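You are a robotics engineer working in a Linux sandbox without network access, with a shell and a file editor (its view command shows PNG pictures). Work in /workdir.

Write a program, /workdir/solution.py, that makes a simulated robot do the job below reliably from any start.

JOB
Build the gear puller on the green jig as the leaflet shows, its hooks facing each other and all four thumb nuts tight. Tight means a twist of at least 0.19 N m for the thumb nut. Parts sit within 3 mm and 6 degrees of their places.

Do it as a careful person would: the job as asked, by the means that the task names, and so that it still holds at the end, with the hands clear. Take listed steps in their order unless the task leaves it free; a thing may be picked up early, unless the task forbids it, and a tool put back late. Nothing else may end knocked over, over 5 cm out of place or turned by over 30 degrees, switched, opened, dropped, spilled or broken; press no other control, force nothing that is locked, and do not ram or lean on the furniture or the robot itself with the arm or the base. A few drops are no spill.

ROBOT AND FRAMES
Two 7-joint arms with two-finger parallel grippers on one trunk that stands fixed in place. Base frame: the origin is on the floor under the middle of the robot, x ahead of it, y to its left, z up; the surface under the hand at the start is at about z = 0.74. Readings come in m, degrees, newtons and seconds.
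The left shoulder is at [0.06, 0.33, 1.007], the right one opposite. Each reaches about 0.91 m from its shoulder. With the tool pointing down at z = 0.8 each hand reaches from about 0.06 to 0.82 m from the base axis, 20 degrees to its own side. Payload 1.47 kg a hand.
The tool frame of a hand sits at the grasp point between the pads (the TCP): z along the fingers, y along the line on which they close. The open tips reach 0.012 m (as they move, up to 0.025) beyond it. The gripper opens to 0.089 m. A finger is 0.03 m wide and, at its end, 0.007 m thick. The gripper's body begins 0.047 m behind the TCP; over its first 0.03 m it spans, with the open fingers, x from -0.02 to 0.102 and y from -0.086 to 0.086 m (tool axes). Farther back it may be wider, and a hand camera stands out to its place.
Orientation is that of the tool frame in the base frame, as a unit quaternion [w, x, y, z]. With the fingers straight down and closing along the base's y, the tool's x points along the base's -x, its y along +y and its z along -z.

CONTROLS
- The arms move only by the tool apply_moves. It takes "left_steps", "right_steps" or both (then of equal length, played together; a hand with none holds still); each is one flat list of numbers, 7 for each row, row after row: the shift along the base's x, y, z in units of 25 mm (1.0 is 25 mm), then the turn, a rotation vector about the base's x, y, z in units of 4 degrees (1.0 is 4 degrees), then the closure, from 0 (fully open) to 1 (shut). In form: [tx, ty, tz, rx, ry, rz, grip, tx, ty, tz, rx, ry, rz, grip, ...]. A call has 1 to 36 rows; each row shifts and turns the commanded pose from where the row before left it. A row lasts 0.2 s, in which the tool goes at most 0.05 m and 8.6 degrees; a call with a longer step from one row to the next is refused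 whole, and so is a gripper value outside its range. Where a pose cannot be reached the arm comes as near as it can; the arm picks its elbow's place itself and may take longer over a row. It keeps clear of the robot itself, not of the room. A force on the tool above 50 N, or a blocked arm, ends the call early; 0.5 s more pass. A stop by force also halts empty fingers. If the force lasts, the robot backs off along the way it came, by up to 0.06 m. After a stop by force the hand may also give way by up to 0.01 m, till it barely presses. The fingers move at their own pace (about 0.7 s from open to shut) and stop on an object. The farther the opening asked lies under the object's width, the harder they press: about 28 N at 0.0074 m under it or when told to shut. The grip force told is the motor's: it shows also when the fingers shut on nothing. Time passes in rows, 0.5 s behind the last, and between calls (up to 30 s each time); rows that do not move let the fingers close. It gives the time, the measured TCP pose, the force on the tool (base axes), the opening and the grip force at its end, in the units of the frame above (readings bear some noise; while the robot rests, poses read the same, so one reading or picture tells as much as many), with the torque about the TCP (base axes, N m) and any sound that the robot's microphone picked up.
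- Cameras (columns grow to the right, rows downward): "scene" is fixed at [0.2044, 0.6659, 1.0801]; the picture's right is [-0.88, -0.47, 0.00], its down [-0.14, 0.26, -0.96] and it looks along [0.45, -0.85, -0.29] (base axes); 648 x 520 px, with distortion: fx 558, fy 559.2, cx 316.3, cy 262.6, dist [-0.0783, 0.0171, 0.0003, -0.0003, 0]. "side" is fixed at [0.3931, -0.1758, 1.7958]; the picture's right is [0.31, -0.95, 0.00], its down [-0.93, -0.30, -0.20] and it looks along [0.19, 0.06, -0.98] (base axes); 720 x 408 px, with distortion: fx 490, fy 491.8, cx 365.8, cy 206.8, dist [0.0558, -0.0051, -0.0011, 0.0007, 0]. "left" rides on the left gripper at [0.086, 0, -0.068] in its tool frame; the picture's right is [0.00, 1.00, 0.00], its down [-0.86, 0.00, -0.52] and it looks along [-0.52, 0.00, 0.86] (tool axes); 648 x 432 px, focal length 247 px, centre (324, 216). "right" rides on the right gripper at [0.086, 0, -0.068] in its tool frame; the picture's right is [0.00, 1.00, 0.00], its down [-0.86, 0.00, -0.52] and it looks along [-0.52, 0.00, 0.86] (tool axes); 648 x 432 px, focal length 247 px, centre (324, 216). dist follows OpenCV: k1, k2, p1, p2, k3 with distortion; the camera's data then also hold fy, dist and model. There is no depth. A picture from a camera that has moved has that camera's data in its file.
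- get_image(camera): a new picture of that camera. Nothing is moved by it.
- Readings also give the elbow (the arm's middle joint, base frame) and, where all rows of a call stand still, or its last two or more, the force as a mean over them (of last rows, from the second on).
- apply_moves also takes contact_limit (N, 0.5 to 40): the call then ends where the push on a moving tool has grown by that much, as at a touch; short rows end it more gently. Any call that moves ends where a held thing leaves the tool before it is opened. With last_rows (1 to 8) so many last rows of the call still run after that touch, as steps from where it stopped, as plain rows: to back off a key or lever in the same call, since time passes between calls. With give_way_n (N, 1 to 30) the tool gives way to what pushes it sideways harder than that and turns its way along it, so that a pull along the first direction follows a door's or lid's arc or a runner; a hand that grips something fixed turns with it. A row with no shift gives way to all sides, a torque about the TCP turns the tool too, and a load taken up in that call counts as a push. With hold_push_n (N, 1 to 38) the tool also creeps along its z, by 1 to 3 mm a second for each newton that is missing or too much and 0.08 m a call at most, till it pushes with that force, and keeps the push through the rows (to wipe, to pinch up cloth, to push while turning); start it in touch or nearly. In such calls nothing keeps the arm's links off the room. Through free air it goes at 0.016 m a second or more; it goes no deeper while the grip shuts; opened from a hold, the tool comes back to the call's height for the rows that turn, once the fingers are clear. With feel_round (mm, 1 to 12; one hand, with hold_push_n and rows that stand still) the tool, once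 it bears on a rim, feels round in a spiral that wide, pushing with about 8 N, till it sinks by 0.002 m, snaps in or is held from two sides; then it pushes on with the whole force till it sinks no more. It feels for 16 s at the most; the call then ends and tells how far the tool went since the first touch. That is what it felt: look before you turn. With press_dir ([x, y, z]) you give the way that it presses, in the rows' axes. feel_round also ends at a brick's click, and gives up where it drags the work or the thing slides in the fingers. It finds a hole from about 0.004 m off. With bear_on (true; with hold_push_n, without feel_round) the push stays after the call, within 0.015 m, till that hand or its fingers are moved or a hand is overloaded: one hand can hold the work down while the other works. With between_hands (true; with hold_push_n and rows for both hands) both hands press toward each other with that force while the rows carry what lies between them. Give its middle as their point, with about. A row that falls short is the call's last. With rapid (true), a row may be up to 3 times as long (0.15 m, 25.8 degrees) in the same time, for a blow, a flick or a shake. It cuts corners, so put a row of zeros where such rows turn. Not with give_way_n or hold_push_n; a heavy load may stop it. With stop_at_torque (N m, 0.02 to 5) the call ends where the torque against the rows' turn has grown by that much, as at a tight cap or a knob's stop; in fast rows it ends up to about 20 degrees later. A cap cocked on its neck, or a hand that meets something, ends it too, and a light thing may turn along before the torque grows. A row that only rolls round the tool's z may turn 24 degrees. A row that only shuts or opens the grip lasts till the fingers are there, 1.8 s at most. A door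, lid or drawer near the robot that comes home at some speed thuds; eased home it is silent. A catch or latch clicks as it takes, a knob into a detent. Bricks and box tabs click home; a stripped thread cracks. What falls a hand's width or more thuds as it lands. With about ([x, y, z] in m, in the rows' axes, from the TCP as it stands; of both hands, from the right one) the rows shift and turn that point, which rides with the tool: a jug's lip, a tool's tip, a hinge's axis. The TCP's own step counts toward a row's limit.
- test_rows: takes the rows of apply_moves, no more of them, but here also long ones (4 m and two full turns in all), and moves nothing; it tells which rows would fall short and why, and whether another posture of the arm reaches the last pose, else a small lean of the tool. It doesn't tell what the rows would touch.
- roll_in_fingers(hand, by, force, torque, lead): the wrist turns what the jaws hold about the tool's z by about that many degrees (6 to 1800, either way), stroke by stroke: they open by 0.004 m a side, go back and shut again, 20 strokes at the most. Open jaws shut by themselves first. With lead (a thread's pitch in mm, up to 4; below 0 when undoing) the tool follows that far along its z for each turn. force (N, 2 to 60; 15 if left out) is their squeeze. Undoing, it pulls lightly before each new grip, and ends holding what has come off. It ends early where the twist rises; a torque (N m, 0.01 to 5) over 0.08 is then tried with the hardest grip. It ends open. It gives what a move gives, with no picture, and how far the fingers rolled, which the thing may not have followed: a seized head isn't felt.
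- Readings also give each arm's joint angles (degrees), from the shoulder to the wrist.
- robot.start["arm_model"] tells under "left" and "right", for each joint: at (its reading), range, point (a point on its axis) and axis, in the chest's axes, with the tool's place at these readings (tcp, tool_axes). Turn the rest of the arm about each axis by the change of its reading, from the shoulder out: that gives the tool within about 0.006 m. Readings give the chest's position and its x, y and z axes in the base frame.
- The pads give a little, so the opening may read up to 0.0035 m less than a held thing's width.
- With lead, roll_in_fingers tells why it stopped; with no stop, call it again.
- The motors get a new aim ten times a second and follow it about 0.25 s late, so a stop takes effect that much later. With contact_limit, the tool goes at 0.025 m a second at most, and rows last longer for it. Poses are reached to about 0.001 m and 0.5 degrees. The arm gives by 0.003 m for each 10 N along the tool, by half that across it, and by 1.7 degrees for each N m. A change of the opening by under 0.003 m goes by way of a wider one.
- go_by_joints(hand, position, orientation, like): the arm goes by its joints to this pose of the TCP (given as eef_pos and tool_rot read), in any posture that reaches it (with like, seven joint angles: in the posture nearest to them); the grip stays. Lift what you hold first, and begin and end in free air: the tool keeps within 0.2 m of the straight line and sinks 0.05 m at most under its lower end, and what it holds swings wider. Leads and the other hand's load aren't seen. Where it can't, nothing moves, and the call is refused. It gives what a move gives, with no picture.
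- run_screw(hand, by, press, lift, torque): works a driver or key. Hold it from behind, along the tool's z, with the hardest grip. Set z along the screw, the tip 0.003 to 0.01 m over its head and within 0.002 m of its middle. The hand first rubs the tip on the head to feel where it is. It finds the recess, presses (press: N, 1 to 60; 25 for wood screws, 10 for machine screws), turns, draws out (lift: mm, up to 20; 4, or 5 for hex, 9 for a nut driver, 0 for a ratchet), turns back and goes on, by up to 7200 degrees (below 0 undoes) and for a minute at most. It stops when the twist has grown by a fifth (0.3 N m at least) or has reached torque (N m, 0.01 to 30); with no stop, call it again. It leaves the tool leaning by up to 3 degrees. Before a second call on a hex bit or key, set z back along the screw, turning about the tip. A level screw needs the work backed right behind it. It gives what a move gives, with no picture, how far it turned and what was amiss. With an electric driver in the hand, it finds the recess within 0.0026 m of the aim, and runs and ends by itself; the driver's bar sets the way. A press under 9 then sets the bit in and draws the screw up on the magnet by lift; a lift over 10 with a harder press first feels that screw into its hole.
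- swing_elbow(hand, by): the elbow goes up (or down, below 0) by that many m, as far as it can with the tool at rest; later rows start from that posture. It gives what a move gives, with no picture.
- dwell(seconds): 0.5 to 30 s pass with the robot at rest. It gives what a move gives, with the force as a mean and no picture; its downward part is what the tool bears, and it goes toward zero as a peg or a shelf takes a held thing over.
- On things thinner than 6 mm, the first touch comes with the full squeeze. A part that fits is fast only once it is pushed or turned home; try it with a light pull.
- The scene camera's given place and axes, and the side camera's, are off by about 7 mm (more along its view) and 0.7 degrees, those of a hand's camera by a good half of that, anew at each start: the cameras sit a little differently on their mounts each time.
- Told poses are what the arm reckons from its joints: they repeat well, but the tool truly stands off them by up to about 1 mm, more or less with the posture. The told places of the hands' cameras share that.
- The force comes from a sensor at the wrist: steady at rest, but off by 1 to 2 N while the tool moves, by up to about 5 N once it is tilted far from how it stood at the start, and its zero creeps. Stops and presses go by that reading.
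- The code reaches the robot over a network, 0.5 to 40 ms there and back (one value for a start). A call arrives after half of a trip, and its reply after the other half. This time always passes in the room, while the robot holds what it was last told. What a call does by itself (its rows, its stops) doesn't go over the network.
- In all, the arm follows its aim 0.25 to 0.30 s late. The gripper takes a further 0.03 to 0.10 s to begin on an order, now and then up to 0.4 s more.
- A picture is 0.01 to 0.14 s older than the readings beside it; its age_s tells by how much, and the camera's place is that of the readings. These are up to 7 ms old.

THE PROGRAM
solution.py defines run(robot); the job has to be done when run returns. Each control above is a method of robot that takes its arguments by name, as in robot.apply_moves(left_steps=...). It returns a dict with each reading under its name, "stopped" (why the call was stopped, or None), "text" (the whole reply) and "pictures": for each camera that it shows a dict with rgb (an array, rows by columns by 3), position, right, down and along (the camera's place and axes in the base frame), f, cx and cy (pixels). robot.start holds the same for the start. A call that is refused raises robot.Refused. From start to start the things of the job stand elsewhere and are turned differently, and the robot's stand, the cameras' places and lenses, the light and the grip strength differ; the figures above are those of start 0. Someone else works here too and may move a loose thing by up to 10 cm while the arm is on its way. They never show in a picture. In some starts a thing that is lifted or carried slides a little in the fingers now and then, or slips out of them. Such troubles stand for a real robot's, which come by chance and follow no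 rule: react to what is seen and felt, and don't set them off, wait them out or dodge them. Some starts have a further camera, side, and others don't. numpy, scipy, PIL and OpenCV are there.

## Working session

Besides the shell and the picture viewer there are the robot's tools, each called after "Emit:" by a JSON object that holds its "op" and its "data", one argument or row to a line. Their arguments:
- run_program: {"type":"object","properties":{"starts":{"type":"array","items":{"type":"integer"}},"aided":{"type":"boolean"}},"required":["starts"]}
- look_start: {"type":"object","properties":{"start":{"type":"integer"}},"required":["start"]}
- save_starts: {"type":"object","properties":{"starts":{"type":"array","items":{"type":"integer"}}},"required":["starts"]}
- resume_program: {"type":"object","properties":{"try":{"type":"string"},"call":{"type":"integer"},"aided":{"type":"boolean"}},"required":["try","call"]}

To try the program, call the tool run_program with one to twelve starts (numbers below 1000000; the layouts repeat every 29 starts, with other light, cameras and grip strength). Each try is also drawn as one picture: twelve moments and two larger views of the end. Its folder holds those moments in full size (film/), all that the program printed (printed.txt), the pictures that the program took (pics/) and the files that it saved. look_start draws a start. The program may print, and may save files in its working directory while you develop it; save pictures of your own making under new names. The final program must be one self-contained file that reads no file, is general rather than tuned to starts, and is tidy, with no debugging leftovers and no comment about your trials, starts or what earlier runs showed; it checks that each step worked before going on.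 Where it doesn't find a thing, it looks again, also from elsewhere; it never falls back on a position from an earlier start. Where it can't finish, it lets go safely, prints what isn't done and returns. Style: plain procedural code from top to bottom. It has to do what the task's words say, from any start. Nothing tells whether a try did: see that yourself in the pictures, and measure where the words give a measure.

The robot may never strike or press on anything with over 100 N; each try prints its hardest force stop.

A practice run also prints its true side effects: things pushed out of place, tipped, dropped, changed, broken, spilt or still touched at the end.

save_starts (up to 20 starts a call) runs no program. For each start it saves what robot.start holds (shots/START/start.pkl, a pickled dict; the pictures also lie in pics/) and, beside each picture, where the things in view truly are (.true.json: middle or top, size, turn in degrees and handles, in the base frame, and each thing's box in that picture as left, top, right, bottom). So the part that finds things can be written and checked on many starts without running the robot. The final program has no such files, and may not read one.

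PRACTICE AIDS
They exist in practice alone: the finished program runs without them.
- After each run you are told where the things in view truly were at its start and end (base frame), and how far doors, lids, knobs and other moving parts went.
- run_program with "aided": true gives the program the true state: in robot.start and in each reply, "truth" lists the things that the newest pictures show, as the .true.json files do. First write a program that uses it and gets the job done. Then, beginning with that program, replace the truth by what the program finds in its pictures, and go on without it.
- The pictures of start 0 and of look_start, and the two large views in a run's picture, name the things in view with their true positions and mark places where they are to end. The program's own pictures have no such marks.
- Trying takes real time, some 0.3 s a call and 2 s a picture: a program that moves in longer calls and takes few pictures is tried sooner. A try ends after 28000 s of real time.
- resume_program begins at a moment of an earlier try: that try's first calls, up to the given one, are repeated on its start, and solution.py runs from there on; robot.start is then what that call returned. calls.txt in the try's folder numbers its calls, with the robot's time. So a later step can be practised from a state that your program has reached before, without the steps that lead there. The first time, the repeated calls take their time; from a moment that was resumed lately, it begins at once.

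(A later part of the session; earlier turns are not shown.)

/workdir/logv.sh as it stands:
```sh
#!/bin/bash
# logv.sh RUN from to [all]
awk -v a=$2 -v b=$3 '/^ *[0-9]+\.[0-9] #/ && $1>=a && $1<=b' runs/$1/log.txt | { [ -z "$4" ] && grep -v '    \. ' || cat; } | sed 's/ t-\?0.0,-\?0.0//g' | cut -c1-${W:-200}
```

Emit:
{"op": "run_program", "data": {
  "starts": [24,27,0,1,2,6,8,12,18,19,21,23],
  "aided": true
}}

```text
start 24: the program ran to its end; ended at 743 s after 448 calls; force stops 0; side effects: none; picture: runs/017_start24/film.png
truly, at the start (base frame, m): puller bolt middle [0.603, 0.138, 0.76], turned -16.0 degrees; puller bolt middle [0.442, -0.098, 0.76], turned -14.0 degrees; puller bolt middle [0.376, -0.141, 0.76], turned -81.0 degrees; puller bolt middle [0.561, 0.152, 0.76], turned -143.0 degrees; link strap middle [0.504, 0.228, 0.757], turned -80.0 degrees; link strap middle [0.556, 0.235, 0.757], turned -84.0 degrees; link strap middle [0.607, 0.242, 0.757], turned -79.0 degrees; link strap middle [0.659, 0.249, 0.757], turned -82.0 degrees; red puller yoke middle [0.686, 0.085, 0.748], turned 5.0 degrees; puller leg middle [0.689, -0.271, 0.748], turned 130.0 degrees; puller leg middle [0.749, -0.148, 0.748], turned 164.0 degrees; thumb nut middle [0.461, -0.27, 0.748], turned 151.0 degrees; thumb nut middle [0.753, -0.043, 0.748], turned 178.0 degrees; thumb nut middle [0.537, -0.244, 0.748], turned 148.0 degrees; thumb nut middle [0.588, -0.2, 0.748], turned 10.0 degrees; strap rest middle [0.582, 0.238, 0.747], turned 8.0 degrees
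truly, at the end (base frame, m): puller bolt middle [0.59, -0.009, 0.767], turned -89.0 degrees; puller bolt middle [0.59, -0.121, 0.767], turned -30.0 degrees; puller bolt middle [0.64, -0.097, 0.767], turned -91.0 degrees; puller bolt middle [0.64, -0.034, 0.767], turned -150.0 degrees; link strap middle [0.615, -0.021, 0.755], turned -26.0 degrees; link strap middle [0.556, 0.235, 0.757], turned -84.0 degrees; link strap middle [0.616, -0.108, 0.754], turned 26.0 degrees; link strap middle [0.659, 0.249, 0.757], turned -82.0 degrees; red puller yoke middle [0.661, -0.01, 0.76], turned -61.0 degrees; puller leg middle [0.689, -0.271, 0.748], turned 130.0 degrees; puller leg middle [0.749, -0.148, 0.748], turned 164.0 degrees; thumb nut middle [0.461, -0.27, 0.748], turned 151.0 degrees; thumb nut middle [0.753, -0.043, 0.748], turned 178.0 degrees; thumb nut middle [0.537, -0.244, 0.748], turned 148.0 degrees; thumb nut middle [0.588, -0.2, 0.748], turned 10.0 degrees; plumb bob middle [0.492, -0.657, 0.749], turned -86.0 degrees
Not done: these parts aren't in place: yoke, left leg, right leg, strap, strap, nut, nut, nut, nut

start 27: the program ran to its end; ended at 886 s after 500 calls; force stops 0; side effects: none; picture: runs/017_start27/film.png
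truly, at the start (base frame, m): puller bolt middle [0.721, -0.021, 0.76], turned -57.0 degrees; puller bolt middle [0.393, 0.064, 0.76], turned 2.0 degrees; puller bolt middle [0.56, 0.184, 0.76], turned 120.0 degrees; puller bolt middle [0.801, -0.086, 0.76], turned 63.0 degrees; link strap middle [0.553, 0.335, 0.757], turned -87.0 degrees; link strap middle [0.605, 0.336, 0.757], turned -91.0 degrees; link strap middle [0.657, 0.337, 0.757], turned -86.0 degrees; link strap middle [0.709, 0.338, 0.757], turned -89.0 degrees; red puller yoke middle [0.69, 0.206, 0.748], turned -101.0 degrees; puller leg middle [0.718, -0.095, 0.748], turned 105.0 degrees; puller leg middle [0.654, -0.268, 0.748], turned 59.0 degrees; thumb nut middle [0.723, 0.122, 0.748], turned 169.0 degrees; thumb nut middle [0.59, -0.155, 0.748], turned 57.0 degrees; thumb nut middle [0.409, -0.064, 0.748], turned -96.0 degrees; thumb nut middle [0.454, -0.049, 0.748], turned -93.0 degrees; strap rest middle [0.631, 0.336, 0.747], turned 1.0 degrees
truly, at the end (base frame, m): puller bolt middle [0.59, 0.091, 0.767], turned -98.0 degrees; puller bolt middle [0.64, 0.067, 0.767], turned 22.0 degrees; puller bolt middle [0.64, 0.003, 0.767], turned 87.0 degrees; puller bolt middle [0.59, -0.021, 0.767], turned -39.0 degrees; link strap middle [0.615, -0.009, 0.754], turned 26.0 degrees; link strap middle [0.615, 0.078, 0.774], turned 154.0 degrees; link strap middle [0.615, 0.079, 0.754], turned -26.0 degrees; link strap middle [0.615, -0.009, 0.774], turned -154.0 degrees; red puller yoke middle [0.639, 0.035, 0.764], turned -91.0 degrees; puller leg middle [0.547, 0.088, 0.764], turned 89.0 degrees; puller leg middle [0.546, -0.017, 0.764], turned -89.0 degrees; thumb nut middle [0.64,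 0.067, 0.791], turned -1.0 degrees; thumb nut middle [0.59, 0.091, 0.791], turned -79.0 degrees; thumb nut middle [0.59, -0.021, 0.791], turned 108.0 degrees; thumb nut middle [0.64, 0.003, 0.791], turned 127.0 degrees; plumb bob middle [0.492, -0.557, 0.749], turned -86.0 degrees

start 0: the program ran to its end; ended at 1698 s after 1040 calls; force stops 0; side effects: none; picture: runs/017_start0/film.png
truly, at the start (base frame, m): puller bolt middle [0.686, -0.264, 0.76], turned -2.0 degrees; puller bolt middle [0.654, -0.259, 0.76], turned 82.0 degrees; puller bolt middle [0.439, 0.205, 0.76], turned 164.0 degrees; puller bolt middle [0.512, -0.073, 0.76], turned 61.0 degrees; link strap middle [0.496, 0.106, 0.757], turned -74.0 degrees; link strap middle [0.546, 0.119, 0.757], turned -78.0 degrees; link strap middle [0.597, 0.132, 0.757], turned -73.0 degrees; link strap middle [0.647, 0.145, 0.757], turned -76.0 degrees; red puller yoke middle [0.841, 0.155, 0.748], turned 165.0 degrees; puller leg middle [0.743, -0.204, 0.748], turned 108.0 degrees; puller leg middle [0.739, -0.459, 0.748], turned -75.0 degrees; thumb nut middle [0.497, -0.002, 0.748], turned -75.0 degrees; thumb nut middle [0.462, -0.174, 0.748], turned 27.0 degrees; thumb nut middle [0.72, -0.092, 0.748], turned -136.0 degrees; thumb nut middle [0.521, -0.337, 0.748], turned 65.0 degrees; strap rest middle [0.572, 0.125, 0.747], turned 14.0 degrees
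truly, at the end (base frame, m): puller bolt middle [0.64, -0.197, 0.767], turned 22.0 degrees; puller bolt middle [0.64, -0.133, 0.767], turned 82.0 degrees; puller bolt middle [0.59, -0.221, 0.767], turned 31.0 degrees; puller bolt middle [0.59, -0.109, 0.767], turned -39.0 degrees; link strap middle [0.615, -0.121, 0.754], turned -26.0 degrees; link strap middle [0.616, -0.121, 0.774], turned 154.0 degrees; link strap middle [0.615, -0.209, 0.754], turned -154.0 degrees; link strap middle [0.616, -0.21, 0.774], turned 26.0 degrees; red puller yoke middle [0.639, -0.165, 0.764], turned -89.0 degrees; puller leg middle [0.547, -0.113, 0.764], turned 90.0 degrees; puller leg middle [0.548, -0.217, 0.764], turned -89.0 degrees; thumb nut middle [0.59, -0.109, 0.791], turned 121.0 degrees; thumb nut middle [0.64, -0.197, 0.791], turned -134.0 degrees; thumb nut middle [0.64, -0.133, 0.791], turned 69.0 degrees; thumb nut middle [0.605, -0.196, 0.765], turned 15.0 degrees; longest screwdriver shank middle [0.68, 0.515, 0.814], turned -70.0 degrees
Not done: these parts aren't in place: nut

start 1: the program ran to its end; ended at 1206 s after 657 calls; force stops 0; side effects: none; picture: runs/017_start1/film.png
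truly, at the start (base frame, m): puller bolt middle [0.866, 0.289, 0.76], turned -180.0 degrees; puller bolt middle [0.655, 0.083, 0.76], turned -73.0 degrees; puller bolt middle [0.363, 0.181, 0.76], turned 160.0 degrees; puller bolt middle [0.63, 0.156, 0.76], turned -29.0 degrees; link strap middle [0.626, 0.264, 0.757], turned -100.0 degrees; link strap middle [0.677, 0.253, 0.757], turned -104.0 degrees; link strap middle [0.727, 0.243, 0.757], turned -99.0 degrees; link strap middle [0.778, 0.232, 0.757], turned -102.0 degrees; red puller yoke middle [0.344, 0.034, 0.748], turned 6.0 degrees; puller leg middle [0.625, -0.18, 0.748], turned 91.0 degrees; puller leg middle [0.745, -0.003, 0.748], turned 173.0 degrees; thumb nut middle [0.71, -0.36, 0.748], turned -100.0 degrees; thumb nut middle [0.671, -0.116, 0.748], turned -8.0 degrees; thumb nut middle [0.713, -0.23, 0.748], turned 100.0 degrees; thumb nut middle [0.785, -0.152, 0.747], turned 11.0 degrees; brass ferrule middle [0.568, 0.395, 0.747], turned -90.0 degrees
truly, at the end (base frame, m): puller bolt middle [0.59, -0.071, 0.767], turned 141.0 degrees; puller bolt middle [0.64, 0.017, 0.767], turned -94.0 degrees; puller bolt middle [0.59, 0.041, 0.767], turned -38.0 degrees; puller bolt middle [0.64, -0.047, 0.767], turned -38.0 degrees; link strap middle [0.615, -0.059, 0.754], turned -154.0 degrees; link strap middle [0.615, 0.029, 0.754], turned 154.0 degrees; link strap middle [0.615, 0.029, 0.774], turned 154.0 degrees; link strap middle [0.615, -0.059, 0.774], turned -154.0 degrees; red puller yoke middle [0.638, -0.015, 0.764], turned -90.0 degrees; puller leg middle [0.546, 0.037, 0.764], turned 89.0 degrees; puller leg middle [0.547, -0.067, 0.764], turned -88.0 degrees; thumb nut middle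 [0.64, 0.017, 0.791], turned 135.0 degrees; thumb nut middle [0.59, 0.041, 0.791], turned -102.0 degrees; thumb nut middle [0.64, -0.047, 0.791], turned -46.0 degrees; thumb nut middle [0.59, -0.071, 0.791], turned -166.0 degrees; plumb bob middle [0.492, -0.607, 0.749], turned -86.0 degrees

start 2: the program ran to its end; ended at 251 s after 153 calls; force stops 0; side effects: none; picture: runs/017_start2/film.png
truly, at the start (base frame, m): puller bolt middle [0.513, 0.1, 0.76], turned -137.0 degrees; puller bolt middle [0.872, 0.189, 0.76], turned 107.0 degrees; puller bolt middle [0.42, 0.069, 0.76], turned -172.0 degrees; puller bolt middle [0.482, 0.063, 0.76], turned -160.0 degrees; link strap middle [0.497, 0.241, 0.757], turned -97.0 degrees; link strap middle [0.548, 0.233, 0.757], turned -101.0 degrees; link strap middle [0.599, 0.225, 0.757], turned -96.0 degrees; link strap middle [0.651, 0.216, 0.757], turned -99.0 degrees; red puller yoke middle [0.714, 0.022, 0.748], turned -140.0 degrees; puller leg middle [0.658, -0.227, 0.748], turned 96.0 degrees; puller leg middle [0.557, -0.292, 0.748], turned -11.0 degrees; thumb nut middle [0.461, -0.351, 0.748], turned -88.0 degrees; thumb nut middle [0.383, -0.056, 0.748], turned -82.0 degrees; thumb nut middle [0.798, -0.355, 0.748], turned -151.0 degrees; thumb nut middle [0.564, -0.193, 0.748], turned 24.0 degrees; strap rest middle [0.574, 0.229, 0.747], turned -9.0 degrees
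truly, at the end (base frame, m): puller bolt middle [0.497, 0.064, 0.745], turned -163.0 degrees; puller bolt middle [0.872, 0.189, 0.76], turned 107.0 degrees; puller bolt middle [0.42, 0.069, 0.76], turned -172.0 degrees; puller bolt middle [0.64, -0.033, 0.767], turned -151.0 degrees; link strap middle [0.497, 0.241, 0.757], turned -97.0 degrees; link strap middle [0.548, 0.233, 0.757], turned -101.0 degrees; link strap middle [0.599, 0.225, 0.757], turned -96.0 degrees; link strap middle [0.651, 0.216, 0.757], turned -99.0 degrees; red puller yoke middle [0.714, 0.022, 0.748], turned -140.0 degrees; puller leg middle [0.658, -0.227, 0.748], turned 96.0 degrees; puller leg middle [0.557, -0.292, 0.748], turned -11.0 degrees; thumb nut middle [0.461, -0.351, 0.748], turned -88.0 degrees; thumb nut middle [0.383, -0.056, 0.748], turned -82.0 degrees; thumb nut middle [0.798, -0.355, 0.748], turned -151.0 degrees; thumb nut middle [0.564, -0.193, 0.748], turned 24.0 degrees; plumb bob middle [0.492, -0.657, 0.749], turned -86.0 degrees
Stopped early: row 1 steps farther than a row can; nothing moved
Not done: these parts aren't in place: bolt, bolt, bolt, strap, strap, yoke, left leg, right leg, strap, strap, nut, nut, nut, nut

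start 6: the program ran to its end; ended at 2224 s after 1364 calls; force stops 0; side effects: none; picture: runs/017_start6/film.png
truly, at the start (base frame, m): puller bolt middle [0.739, 0.246, 0.76], turned -28.0 degrees; puller bolt middle [0.477, 0.066, 0.76], turned 92.0 degrees; puller bolt middle [0.428, -0.103, 0.76], turned 123.0 degrees; puller bolt middle [0.517, -0.256, 0.76], turned -21.0 degrees; link strap middle [0.634, 0.173, 0.757], turned -89.0 degrees; link strap middle [0.686, 0.172, 0.757], turned -93.0 degrees; link strap middle [0.738, 0.171, 0.757], turned -88.0 degrees; link strap middle [0.79, 0.171, 0.757], turned -91.0 degrees; red puller yoke middle [0.634, 0.028, 0.748], turned 36.0 degrees; puller leg middle [0.736, -0.248, 0.748], turned 93.0 degrees; puller leg middle [0.81, -0.342, 0.748], turned 162.0 degrees; thumb nut middle [0.763, -0.055, 0.748], turned -124.0 degrees; thumb nut middle [0.662, -0.363, 0.748], turned 49.0 degrees; thumb nut middle [0.793, -0.124, 0.748], turned 177.0 degrees; thumb nut middle [0.668, -0.456, 0.748], turned -145.0 degrees; longest screwdriver shank middle [0.73, 0.565, 0.814], turned -70.0 degrees
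truly, at the end (base frame, m): puller bolt middle [0.64, -0.171, 0.767], turned -90.0 degrees; puller bolt middle [0.64, -0.059, 0.767], turned 21.0 degrees; puller bolt middle [0.69, -0.083, 0.767], turned 82.0 degrees; puller bolt middle [0.69, -0.147, 0.767], turned -158.0 degrees; link strap middle [0.665, -0.07, 0.754], turned -26.0 degrees; link strap middle [0.665, -0.158, 0.754], turned -154.0 degrees; link strap middle [0.666, -0.071, 0.774], turned 154.0 degrees; link strap middle [0.665, -0.158, 0.774], turned -155.0 degrees; red puller yoke middle [0.688, -0.115, 0.764], turned -90.0 degrees; puller leg middle [0.597, -0.062, 0.764], turned 89.0 degrees; puller leg middle [0.596, -0.167, 0.764], turned -89.0 degrees; thumb nut middle [0.64, -0.059, 0.791], turned 10.0 degrees; thumb nut middle [0.69, -0.083, 0.791], turned -85.0 degrees; thumb nut middle [0.838, -0.525, 0.752], turned -44.0 degrees; thumb nut middle [0.69, -0.147, 0.791], turned 112.0 degrees; brass ferrule middle [0.59, 0.35, 0.747], turned -90.0 degrees
Not done: these parts aren't in place: nut

start 8: the program ran to its end; ended at 951 s after 569 calls; force stops 0; side effects: none; picture: runs/017_start8/film.png
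truly, at the start (base frame, m): puller bolt middle [0.434, -0.071, 0.76], turned 39.0 degrees; puller bolt middle [0.576, 0.103, 0.76], turned 46.0 degrees; puller bolt middle [0.396, 0.175, 0.76], turned -2.0 degrees; puller bolt middle [0.458, -0.134, 0.76], turned -81.0 degrees; link strap middle [0.642, 0.181, 0.757], turned -85.0 degrees; link strap middle [0.694, 0.184, 0.757], turned -89.0 degrees; link strap middle [0.746, 0.186, 0.757], turned -84.0 degrees; link strap middle [0.798, 0.189, 0.757], turned -87.0 degrees; red puller yoke middle [0.7, 0.056, 0.748], turned -99.0 degrees; puller leg middle [0.685, -0.28, 0.748], turned 69.0 degrees; puller leg middle [0.74, -0.123, 0.748], turned -68.0 degrees; thumb nut middle [0.625, -0.381, 0.748], turned 82.0 degrees; thumb nut middle [0.305, -0.148, 0.748], turned 97.0 degrees; thumb nut middle [0.487, 0.076, 0.748], turned -179.0 degrees; thumb nut middle [0.529, -0.375, 0.748], turned -152.0 degrees; brass ferrule middle [0.54, 0.4, 0.747], turned -90.0 degrees
truly, at the end (base frame, m): puller bolt middle [0.59, -0.009, 0.767], turned 22.0 degrees; puller bolt middle [0.64, -0.033, 0.767], turned 23.0 degrees; puller bolt middle [0.64, -0.097, 0.767], turned -97.0 degrees; puller bolt middle [0.59, -0.121, 0.767], turned -99.0 degrees; link strap middle [0.615, -0.02, 0.754], turned -26.0 degrees; link strap middle [0.615, -0.108, 0.754], turned 25.0 degrees; link strap middle [0.615, -0.021, 0.774], turned -26.0 degrees; link strap middle [0.615, -0.109, 0.774], turned -154.0 degrees; red puller yoke middle [0.638, -0.065, 0.764], turned -90.0 degrees; puller leg middle [0.547, -0.012, 0.764], turned 89.0 degrees; puller leg middle [0.547, -0.117, 0.764], turned -89.0 degrees; thumb nut middle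 [0.64, -0.033, 0.791], turned -50.0 degrees; thumb nut middle [0.59, -0.121, 0.791], turned 158.0 degrees; thumb nut middle [0.59, -0.009, 0.791], turned 177.0 degrees; thumb nut middle [0.64, -0.097, 0.791], turned 79.0 degrees; plumb bob middle [0.492, -0.657, 0.749], turned -86.0 degrees

start 12: the program ran to its end; ended at 1365 s after 764 calls; force stops 0; side effects: none; picture: runs/017_start12/film.png
truly, at the start (base frame, m): puller bolt middle [0.454, -0.083, 0.76], turned -46.0 degrees; puller bolt middle [0.58, 0.165, 0.76], turned 85.0 degrees; puller bolt middle [0.666, 0.195, 0.76], turned -33.0 degrees; puller bolt middle [0.592, 0.076, 0.76], turned -47.0 degrees; link strap middle [0.545, 0.312, 0.757], turned -83.0 degrees; link strap middle [0.596, 0.317, 0.757], turned -87.0 degrees; link strap middle [0.648, 0.321, 0.757], turned -82.0 degrees; link strap middle [0.7, 0.326, 0.757], turned -85.0 degrees; red puller yoke middle [0.718, 0.083, 0.748], turned 170.0 degrees; puller leg middle [0.651, -0.114, 0.748], turned 94.0 degrees; puller leg middle [0.707, -0.223, 0.748], turned -77.0 degrees; thumb nut middle [0.548, -0.299, 0.748], turned 158.0 degrees; thumb nut middle [0.535, -0.118, 0.748], turned 70.0 degrees; thumb nut middle [0.394, -0.02, 0.748], turned -14.0 degrees; thumb nut middle [0.802, -0.327, 0.748], turned 83.0 degrees; strap rest middle [0.622, 0.319, 0.747], turned 5.0 degrees
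truly, at the end (base frame, m): puller bolt middle [0.59, -0.071, 0.767], turned -32.0 degrees; puller bolt middle [0.64, 0.017, 0.767], turned 90.0 degrees; puller bolt middle [0.59, 0.042, 0.767], turned -30.0 degrees; puller bolt middle [0.64, -0.047, 0.767], turned -25.0 degrees; link strap middle [0.615, 0.029, 0.754], turned -27.0 degrees; link strap middle [0.601, 0.001, 0.766], turned -11.0 degrees; link strap middle [0.615, -0.059, 0.754], turned 26.0 degrees; link strap middle [0.614, 0.029, 0.774], turned -26.0 degrees; red puller yoke middle [0.639, -0.016, 0.764], turned -88.0 degrees; puller leg middle [0.548, 0.037, 0.764], turned 90.0 degrees; puller leg middle [0.547, -0.067, 0.764], turned -89.0 degrees; thumb nut middle [0.548, -0.299, 0.748], turned 158.0 degrees; thumb nut middle [0.535, -0.118, 0.748], turned 70.0 degrees; thumb nut middle [0.394, -0.02, 0.748], turned -14.0 degrees; thumb nut middle [0.802, -0.327, 0.748], turned 83.0 degrees; plumb bob middle [0.492, -0.607, 0.749], turned -86.0 degrees
truly, parts that move: brown mailer left front ear turns from 90 (shut) to 0 (open) degrees: -0 at the start, -0 to -0 on the way, -0 at the end
Not done: these parts aren't in place: strap, nut, nut, nut, nut

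start 18: the program ran to its end; ended at 700 s after 456 calls; force stops 0; side effects: none; picture: runs/017_start18/film.png
truly, at the start (base frame, m): puller bolt middle [0.832, 0.156, 0.76], turned -43.0 degrees; puller bolt middle [0.409, -0.168, 0.76], turned 110.0 degrees; puller bolt middle [0.797, -0.158, 0.76], turned 92.0 degrees; puller bolt middle [0.443, 0.015, 0.76], turned -103.0 degrees; link strap middle [0.544, 0.139, 0.757], turned -58.0 degrees; link strap middle [0.589, 0.165, 0.757], turned -62.0 degrees; link strap middle [0.634, 0.191, 0.757], turned -57.0 degrees; link strap middle [0.679, 0.217, 0.757], turned -60.0 degrees; red puller yoke middle [0.707, 0.016, 0.748], turned -67.0 degrees; puller leg middle [0.686, -0.277, 0.748], turned 75.0 degrees; puller leg middle [0.542, -0.403, 0.748], turned 87.0 degrees; thumb nut middle [0.455, -0.059, 0.748], turned -110.0 degrees; thumb nut middle [0.414, -0.107, 0.748], turned -147.0 degrees; thumb nut middle [0.779, -0.272, 0.748], turned 97.0 degrees; thumb nut middle [0.707, -0.347, 0.748], turned 151.0 degrees; strap rest middle [0.611, 0.178, 0.747], turned 30.0 degrees
truly, at the end (base frame, m): puller bolt middle [0.59, -0.171, 0.767], turned -145.0 degrees; puller bolt middle [0.64, -0.147, 0.767], turned 92.0 degrees; puller bolt middle [0.59, -0.059, 0.767], turned 84.0 degrees; puller bolt middle [0.64, -0.083, 0.767], turned -91.0 degrees; link strap middle [0.604, -0.046, 0.754], turned -34.0 degrees; link strap middle [0.589, 0.165, 0.757], turned -62.0 degrees; link strap middle [0.634, 0.191, 0.757], turned -57.0 degrees; link strap middle [0.679, 0.217, 0.757], turned -60.0 degrees; red puller yoke middle [0.707, 0.016, 0.748], turned -67.0 degrees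; puller leg middle [0.686, -0.277, 0.748], turned 75.0 degrees; puller leg middle [0.542, -0.403, 0.748], turned 87.0 degrees; thumb nut middle [0.455, -0.059, 0.748], turned -110.0 degrees; thumb nut middle [0.414, -0.107, 0.748], turned -147.0 degrees; thumb nut middle [0.779, -0.272, 0.748], turned 97.0 degrees; thumb nut middle [0.707, -0.347, 0.748], turned 151.0 degrees; brass ferrule middle [0.54, 0.35, 0.747], turned -90.0 degrees
Not done: these parts aren't in place: strap, strap, yoke, left leg, right leg, strap, strap, nut, nut, nut, nut

start 19: the program ran to its end; ended at 1027 s after 595 calls; force stops 0; side effects: none; picture: runs/017_start19/film.png
truly, at the start (base frame, m): puller bolt middle [0.499, -0.151, 0.76], turned 66.0 degrees; puller bolt middle [0.728, -0.098, 0.76], turned -62.0 degrees; puller bolt middle [0.481, 0.118, 0.76], turned 57.0 degrees; puller bolt middle [0.696, -0.017, 0.76], turned 132.0 degrees; link strap middle [0.544, 0.232, 0.757], turned -86.0 degrees; link strap middle [0.596, 0.234, 0.757], turned -90.0 degrees; link strap middle [0.648, 0.236, 0.757], turned -85.0 degrees; link strap middle [0.7, 0.238, 0.757], turned -88.0 degrees; red puller yoke middle [0.706, 0.078, 0.748], turned -89.0 degrees; puller leg middle [0.616, -0.121, 0.748], turned 94.0 degrees; puller leg middle [0.831, -0.253, 0.748], turned -49.0 degrees; thumb nut middle [0.728, -0.137, 0.748], turned -91.0 degrees; thumb nut middle [0.694, -0.212, 0.748], turned -36.0 degrees; thumb nut middle [0.633, 0.15, 0.748], turned 4.0 degrees; thumb nut middle [0.6, -0.186, 0.748], turned -114.0 degrees; strap rest middle [0.622, 0.235, 0.747], turned 2.0 degrees
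truly, at the end (base frame, m): puller bolt middle [0.64, 0.017, 0.767], turned 82.0 degrees; puller bolt middle [0.59, -0.071, 0.767], turned -39.0 degrees; puller bolt middle [0.64, -0.047, 0.767], turned -95.0 degrees; puller bolt middle [0.59, 0.041, 0.767], turned 142.0 degrees; link strap middle [0.616, 0.029, 0.754], turned -26.0 degrees; link strap middle [0.615, 0.029, 0.774], turned -25.0 degrees; link strap middle [0.615, -0.059, 0.754], turned 25.0 degrees; link strap middle [0.614, -0.059, 0.774], turned 26.0 degrees; red puller yoke middle [0.639, -0.015, 0.764], turned -90.0 degrees; puller leg middle [0.547, 0.037, 0.764], turned 88.0 degrees; puller leg middle [0.547, -0.067, 0.764], turned -89.0 degrees; thumb nut middle [0.59, -0.071, 0.791], turned 138.0 degrees; thumb nut middle [0.59, 0.041, 0.791], turned 107.0 degrees; thumb nut middle [0.64, 0.017, 0.791], turned -166.0 degrees; thumb nut middle [0.64, -0.047, 0.791], turned 99.0 degrees; plumb bob middle [0.492, -0.607, 0.749], turned -86.0 degrees

start 21: the program ran to its end; ended at 940 s after 554 calls; force stops 0; side effects: none; picture: runs/017_start21/film.png
truly, at the start (base frame, m): puller bolt middle [0.769, 0.078, 0.76], turned -63.0 degrees; puller bolt middle [0.401, 0.155, 0.76], turned -80.0 degrees; puller bolt middle [0.592, 0.09, 0.76], turned 90.0 degrees; puller bolt middle [0.566, 0.198, 0.76], turned 57.0 degrees; link strap middle [0.627, 0.242, 0.757], turned -90.0 degrees; link strap middle [0.679, 0.24, 0.757], turned -94.0 degrees; link strap middle [0.731, 0.238, 0.757], turned -89.0 degrees; link strap middle [0.783, 0.236, 0.757], turned -92.0 degrees; red puller yoke middle [0.742, -0.048, 0.748], turned -34.0 degrees; puller leg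 middle [0.665, -0.211, 0.748], turned 126.0 degrees; puller leg middle [0.797, -0.285, 0.748], turned 180.0 degrees; thumb nut middle [0.607, -0.284, 0.748], turned 161.0 degrees; thumb nut middle [0.577, -0.166, 0.748], turned -75.0 degrees; thumb nut middle [0.402, -0.003, 0.748], turned 158.0 degrees; thumb nut middle [0.56, -0.118, 0.748], turned 3.0 degrees; brass ferrule middle [0.568, 0.395, 0.747], turned -90.0 degrees
truly, at the end (base frame, m): puller bolt middle [0.59, -0.071, 0.767], turned -99.0 degrees; puller bolt middle [0.64, -0.047, 0.767], turned -98.0 degrees; puller bolt middle [0.64, 0.017, 0.767], turned 84.0 degrees; puller bolt middle [0.59, 0.041, 0.767], turned 82.0 degrees; link strap middle [0.616, 0.029, 0.754], turned -26.0 degrees; link strap middle [0.616, 0.029, 0.774], turned -26.0 degrees; link strap middle [0.616, -0.059, 0.754], turned 26.0 degrees; link strap middle [0.616, -0.059, 0.774], turned 26.0 degrees; red puller yoke middle [0.639, -0.015, 0.764], turned -90.0 degrees; puller leg middle [0.547, 0.037, 0.764], turned 88.0 degrees; puller leg middle [0.547, -0.067, 0.764], turned -89.0 degrees; thumb nut middle [0.59, 0.041, 0.791], turned 35.0 degrees; thumb nut middle [0.64, -0.047, 0.791], turned 139.0 degrees; thumb nut middle [0.59, -0.071, 0.791], turned -19.0 degrees; thumb nut middle [0.64, 0.017, 0.791], turned -93.0 degrees; plumb bob middle [0.492, -0.607, 0.749], turned -86.0 degrees

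start 23: the program ran to its end; ended at 802 s after 512 calls; force stops 0; side effects: none; picture: runs/017_start23/film.png
truly, at the start (base frame, m): puller bolt middle [0.879, 0.291, 0.76], turned -82.0 degrees; puller bolt middle [0.428, 0.052, 0.76], turned 150.0 degrees; puller bolt middle [0.707, 0.031, 0.76], turned -67.0 degrees; puller bolt middle [0.605, 0.183, 0.76], turned -48.0 degrees; link strap middle [0.432, 0.268, 0.757], turned -92.0 degrees; link strap middle [0.484, 0.265, 0.757], turned -96.0 degrees; link strap middle [0.536, 0.262, 0.757], turned -91.0 degrees; link strap middle [0.588, 0.258, 0.757], turned -94.0 degrees; red puller yoke middle [0.691, 0.229, 0.748], turned 8.0 degrees; puller leg middle [0.656, -0.06, 0.748], turned 76.0 degrees; puller leg middle [0.687, -0.158, 0.748], turned 8.0 degrees; thumb nut middle [0.567, -0.152, 0.748], turned 137.0 degrees; thumb nut middle [0.46, 0.004, 0.748], turned -146.0 degrees; thumb nut middle [0.507, -0.06, 0.748], turned 16.0 degrees; thumb nut middle [0.553, -0.065, 0.748], turned -105.0 degrees; strap rest middle [0.51, 0.263, 0.747], turned -4.0 degrees
truly, at the end (base frame, m): puller bolt middle [0.59, 0.029, 0.767], turned -99.0 degrees; puller bolt middle [0.64, 0.117, 0.767], turned 144.0 degrees; puller bolt middle [0.59, 0.141, 0.767], turned -98.0 degrees; puller bolt middle [0.64, 0.053, 0.767], turned -37.0 degrees; link strap middle [0.615, 0.129, 0.754], turned -26.0 degrees; link strap middle [0.615, 0.041, 0.774], turned 26.0 degrees; link strap middle [0.615, 0.129, 0.774], turned -26.0 degrees; link strap middle [0.615, 0.041, 0.754], turned 25.0 degrees; red puller yoke middle [0.639, 0.085, 0.764], turned -91.0 degrees; puller leg middle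 [0.547, 0.137, 0.764], turned 89.0 degrees; puller leg middle [0.547, 0.033, 0.764], turned -89.0 degrees; thumb nut middle [0.59, 0.029, 0.791], turned -2.0 degrees; thumb nut middle [0.59, 0.141, 0.791], turned 60.0 degrees; thumb nut middle [0.64, 0.117, 0.791], turned -115.0 degrees; thumb nut middle [0.64, 0.053, 0.791], turned 116.0 degrees; plumb bob middle [0.492, -0.507, 0.749], turned -86.0 degrees
```

```bash
cd /workdir; for s in 24 27 0 1 2 6 8 12 18 19 21 23; do echo "== $s: forced $(grep -c FORCED runs/017_start$s/log.txt) lost $(grep -c ' LOST ' runs/017_start$s/log.txt) missed $(grep -c MISSED runs/017_start$s/log.txt) noplan $(grep -c 'NO PLAN' runs/017_start$s/log.txt) allover $(grep -c 'ALL OVER' runs/017_start$s/log.txt) stuck $(grep -c STUCK runs/017_start$s/log.txt) slid $(grep -c SLID runs/017_start$s/log.txt)"; done; W=170 ./logv.sh 017_start2 180 260; tail -12 runs/017_start2/log.txt | cut -c1-230
```

```text
== 24: forced 3 lost 3 missed 0 noplan 4 allover 3 stuck 0 slid 0
== 27: forced 7 lost 7 missed 0 noplan 0 allover 0 stuck 0 slid 0
== 0: forced 7 lost 8 missed 0 noplan 4 allover 8 stuck 0 slid 0
== 1: forced 7 lost 7 missed 0 noplan 0 allover 1 stuck 0 slid 0
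== 2: forced 1 lost 3 missed 0 noplan 0 allover 0 stuck 0 slid 0
== 6: forced 7 lost 9 missed 0 noplan 5 allover 12 stuck 0 slid 0
== 8: forced 7 lost 7 missed 1 noplan 0 allover 0 stuck 0 slid 0
== 12: forced 6 lost 7 missed 1 noplan 5 allover 3 stuck 0 slid 0
== 18: forced 2 lost 2 missed 0 noplan 4 allover 4 stuck 0 slid 0
== 19: forced 7 lost 9 missed 0 noplan 0 allover 0 stuck 0 slid 0
== 21: forced 7 lost 7 missed 1 noplan 0 allover 0 stuck 0 slid 0
== 23: forced 7 lost 7 missed 1 noplan 0 allover 0 stuck 0 slid 0
 182.7 #23 LOOK NEAR ['bolt'] [0.57 0.10]
 198.0 #26    not lying bolt 0.468 (510.9 25.7 736.5 y-172.8 t-5.2,-30.6) False
 198.0 #26    not lying bolt 0.46 (627.0 198.9 737.0 y-9.9 t-5.2,-6.0) False
 198.0 #26    not lying bolt 0.449 (571.1 208.1 737.0 y-10.4 t-6.4,-5.4) False
 198.0 #26 LOOK NEAR ['bolt'] [0.57 0.10]
 223.8 #30 found lying bolt 0.527 (523.1 40.0 740.0 y122.2)
 223.8 #30    not lying bolt 0.468 (510.9 25.7 736.5 y-172.8 t-5.2,-30.6) False
 223.8 #30    not lying bolt 0.46 (627.0 198.9 737.0 y-9.9 t-5.2,-6.0) False
 223.8 #30    not lying bolt 0.449 (571.1 208.1 737.0 y-10.4 t-6.4,-5.4) False
 223.8 #30    not lying bolt 0.433 (646.1 24.4 740.0 y-178.6) True
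 223.8 #30 PICK lying bolt left True 23.5 (516.6 50.3 770.2 y122.2 t-16.4,26.7) 0.02 0.001
 239.1 #31 check lying bolt 0.584 [0.22, 0.2, 0.21, 0.58] (522.5 40.2 740.0 y122.2) was lying bolt (523.1 40.0 740.0 y122.2)
 245.7 #31 PUT DOWN bolt (574.7 75.3 740.0 y0.0) (552.7 88.0 769.6 y-30.0 t-50.2,26.3)
 239.1 #30    . l rows 3  (516.1 50.2 825.1 y121.8 t-16.3,26.7) F [-1.1 -0.40 -0.70] M [0.00 -0.14 0.10] op 59.6 0   
 239.1 #30    . miss l [-0.48 -0.13 -0.12] [0.08 -0.06 -0.28] spare 295
 239.1 #31 check lying bolt 0.584 [0.22, 0.2, 0.21, 0.58] (522.5 40.2 740.0 y122.2 t0.0,0.0) was lying bolt (523.1 40.0 740.0 y122.2 t0.0,0.0)
 240.3 #31    . l rows 1  (516.2 50.5 825.1 y121.9 t-16.4,26.7) F [-0.80 -0.30 -0.60] M [-0.02 -0.12 0.09] op 20.0 0   
 243.2 #31    . l rows 11 {'contact_limit': 5} (516.2 49.9 769.8 y122.3 t-16.5,26.6) F [-0.30 -0.40 -0.50] M [0.02 -0.05 0.05] op 19.6 0.1   
 244.1 #31    . l rows 1  (516.3 49.9 769.9 y122.4 t-16.6,26.5) F [-0.10 -0.10 -0.50] M [-0.04 -0.05 0.04] op 7.8 28   HT bolt 3.1 0.3 27.4 95 -81
 245.7 #31    . l rows 5  (515.9 50.9 825.3 y122.2 t-16.6,26.5) F [-0.50 0.10 -0.90] M [-0.09 -0.09 0.04] op 4.1 1.5   HT bolt 29.5 -1.1 50.3 43 -136
 245.7 #31    . miss l [-0.03 0.34 0.08] [0.07 -0.11 0.10] spare 296
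 245.7 #31 PUT DOWN bolt (574.7 75.3 740.0 y0.0 t0.0,0.0) (552.7 88.0 769.6 y-30.0 t-50.2,26.3)
 247.1 #31    . l rows 18  (516.0 50.7 825.0 y122.2 t-16.6,26.5) F [-0.70 -0.70 -0.60] M [0.03 -0.11 0.09] op 0.0 22.9 stopped in row 1 (left hand): the held thing left the tool;   
 251.4 #31    . l rows 18  (359.7 500.6 1050.0 y30.1 t-0.1,0.2) F [-0.10 -0.40 -0.50] M [0.06 -0.02 0.01] op 15.9 0   
 251.4 #31    . miss l [-0.30 0.60 0.00] [-0.22 -0.06 0.13] spare 253
```

```bash
cd /workdir && for s in 24 18 12; do echo "=== $s"; grep -v '    \. ' runs/017_start$s/log.txt | grep -v '   not ' | sed 's/ t-\?0.0,-\?0.0//g' | tail -32 | cut -c1-175; done
```

```text
=== 24
 314.5 #34 jig [0.50 0.55 0.14 0.00 0.11] (574.3 -63.7 752.0 y0.0)
 322.0 #34 down [0.60 -0.25 0.10]
 324.3 #35 seated strap 0.736 (-1.0 0.0 0.0 y0.1)
 324.3 #35 PICK strap left True 1.49 (605.7 241.9 780.2 y-79.5) 0.032 0.0002
 328.5 #36 check strap 0.58 [0.58] (606.6 242.5 755.0 y100.5) was strap (605.7 241.9 755.0 y100.5)
 334.6 #36 touch -1.19
 337.9 #36 SEAT strap 0.713 (614.0 -107.7 777.4 y25.9)
 342.5 #37 held strap 0.437 0.558 2.88 (0.1 -0.0 26.4 y-179.7 t-1.9,-0.1) was (0.1 0.0 25.4 y180.0) op 19.9
 342.5 #37 jig [0.49 0.41 0.24 0.63 0.00 0.68] (574.4 -64.1 752.0 y0.2)
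 350.1 #37 down [0.24 0.08 0.10]
 352.8 #38 seated strap 0.716 (-1.2 0.1 0.0 y-0.3)
 352.8 #38 PICK yoke left True 7.81 (685.0 86.6 755.5 y94.5) 0.0889 0.0015
 358.9 #39 check yoke 0.62 [0.62] (685.5 86.7 740.0 y94.9) was yoke (685.0 86.6 740.0 y94.5)
 365.6 #39 SEAT yoke 0.383 (639.0 -63.8 771.0 y0.2)
 369.7 #39 FORCED DROP yoke 12 18 (645.9 -40.6 816.7 y14.7 t-0.0,0.1)
 371.1 #39 LOST yoke
 374.3 #39 LOOK NEAR ['yoke'] [0.65 -0.04]
 394.9 #42 found yoke 0.674 (660.8 -9.8 752.1 y29.8 t12.4,0.1)
 394.9 #42 NO PLAN
 394.9 #42 LOOK NEAR ['yoke'] [0.66 -0.01]
 409.8 #45 found yoke 0.658 (660.7 -9.8 752.3 y29.7 t12.3,0.0)
 409.8 #45 NO PLAN
 409.8 #45 LOOK NEAR ['yoke'] [0.66 -0.01]
 423.5 #48 LOOK NEAR ['yoke'] [0.66 -0.01]
 438.8 #52 LOOK ALL OVER ['yoke'] None
 506.9 #64 found yoke 0.659 (660.8 -9.7 752.5 y29.8 t12.5,-0.1)
 506.9 #64 NO PLAN
 506.9 #64 LOOK NEAR ['yoke'] [0.66 -0.01]
 529.8 #67 LOOK NEAR ['yoke'] [0.66 -0.01]
 550.1 #71 LOOK ALL OVER ['yoke'] None
 617.5 #83 LOOK ALL OVER ['yoke'] None
 727.6 #105 NO PLAN
=== 18
 239.8 #27 PICK strap left True 0.515 (544.2 138.2 780.2 y-57.9) 0.032 0.0002
 244.8 #28 check strap 0.555 [0.56] (544.2 139.1 755.0 y122.4) was strap (544.2 138.2 755.0 y122.1)
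 250.0 #28 touch -0.291
 252.9 #28 SEAT strap 0.112 (614.9 -70.5 777.8 y-25.8)
 256.5 #28 FORCED DROP strap 10 13 (614.0 -70.3 824.7 y-26.1 t0.1,-0.1)
 257.4 #28 LOST strap
 260.4 #28 LOOK NEAR ['strap'] [0.61 -0.07]
 279.9 #31 found strap 0.752 (604.2 -46.4 752.0 y146.0)
 279.9 #31 NO PLAN
 279.9 #31 LOOK NEAR ['strap'] [0.68 0.22]
 299.2 #34 found strap 0.689 (634.0 190.8 755.0 y123.0)
 299.2 #34 found strap 0.62 (589.2 164.4 755.0 y118.1)
 299.2 #34 found strap 0.614 (679.1 217.1 755.0 y119.9)
 299.2 #34 LOOK NEAR ['strap'] [0.68 0.22]
 318.9 #38 LOOK ALL OVER ['strap'] None
 383.2 #50 found strap 0.701 (604.5 -46.6 752.0 y146.2)
 383.2 #50 NO PLAN
 383.2 #50 LOOK NEAR ['strap'] [0.63 0.19]
 403.3 #53 found strap 0.702 (589.0 164.9 755.0 y118.1)
 403.3 #53 LOOK NEAR ['strap'] [0.63 0.19]
 424.3 #57 LOOK ALL OVER ['strap'] None
 485.5 #69 found strap 0.7 (604.6 -46.4 752.0 y146.3)
 485.5 #69 found strap 0.623 (634.3 190.7 755.0 y123.0)
 485.5 #69 found strap 0.619 (679.6 217.1 755.0 y120.1)
 485.5 #69 NO PLAN
 485.5 #69 LOOK NEAR ['strap'] [0.59 0.16]
 502.4 #72 LOOK NEAR ['strap'] [0.59 0.16]
 524.8 #76 LOOK ALL OVER ['strap'] None
 586.8 #88 found strap 0.702 (604.5 -46.5 752.0 y146.1)
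 586.8 #88 LOOK ALL OVER ['strap'] None
 689.7 #110 found strap 0.433 (527.2 -395.4 755.4 y-1.0 t-0.4,-15.4)
 689.7 #110 NO PLAN
=== 12
 973.2 #102 held strap 0.526 0.579 1.16 (-1.1 0.2 26.6 y-179.6 t-1.7,-0.1) was (-0.4 0.0 25.9 y180.0) op 20
 973.2 #102 jig [0.57 0.60 0.38 0.00 0.54 0.00 0.27 0.36 0.82 0.44] (575.5 -16.0 752.0 y-0.0)
 977.8 #102 down [0.22 0.17 0.40]
 980.5 #103 seated strap 0.683 (0.6 -0.1 0.0 y-0.1)
 980.5 #103 PICK strap left True 1.62 (597.6 316.0 780.2 y-86.8) 0.032 0.0002
 984.8 #104 check strap 0.565 [0.57] (598.2 317.5 755.0 y96.4) was strap (597.6 316.0 755.0 y93.2)
 991.1 #104 touch -0.0909
 994.3 #104 SEAT strap 0.677 (615.1 -60.0 798.0 y25.8)
 998.1 #104 LOST strap
1001.1 #104 LOOK NEAR ['strap'] [0.61 -0.01]
1019.6 #107 LOOK NEAR ['strap'] [0.61 -0.01]
1042.7 #111 found strap 0.49 (613.5 12.7 772.1 y5.4 t-18.7,-34.7)
1042.7 #111 PICK strap right False 55.8 (604.5 10.0 790.7 y-83.5 t-25.9,-4.8) 0.087 -0.004
1052.1 #112 check strap 0.75 [0.75] (613.3 12.2 772.1 y5.9 t-18.5,-34.8) was strap (613.5 12.7 772.1 y5.4 t-18.7,-34.7)
1056.9 #112 MISSED 0
1060.5 #112 PICK strap right False 67.8 (604.4 9.4 790.7 y-83.0 t-25.8,-5.0) 0.087 -0.004
1061.4 #113 check strap 0.155 [0.16] (614.1 10.0 772.1 y9.2 t-16.4,-36.1) was strap (613.3 12.2 772.1 y5.9 t-18.5,-34.8)
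1061.4 #113 LOOK NEAR ['strap'] [0.61 0.01]
1080.5 #116 found strap 0.661 (602.3 -0.4 764.7 y168.7 t-18.0,2.3)
1080.5 #116 NO PLAN
1080.5 #116 LOOK NEAR ['strap'] [0.60 -0.00]
1100.0 #119 found strap 0.638 (602.3 0.4 764.8 y168.8 t-18.1,2.4)
1100.0 #119 NO PLAN
1100.0 #119 LOOK NEAR ['strap'] [0.60 0.00]
1116.8 #122 LOOK NEAR ['strap'] [0.60 0.00]
1140.0 #126 found strap 0.691 (602.4 -0.5 764.8 y168.7 t-18.2,3.1)
1140.0 #126 NO PLAN
1140.0 #126 LOOK NEAR ['strap'] [0.60 -0.00]
1159.5 #129 LOOK NEAR ['strap'] [0.60 -0.00]
1183.1 #133 LOOK ALL OVER ['strap'] None
1246.8 #145 LOOK ALL OVER ['strap'] None
1353.2 #167 NO PLAN
```

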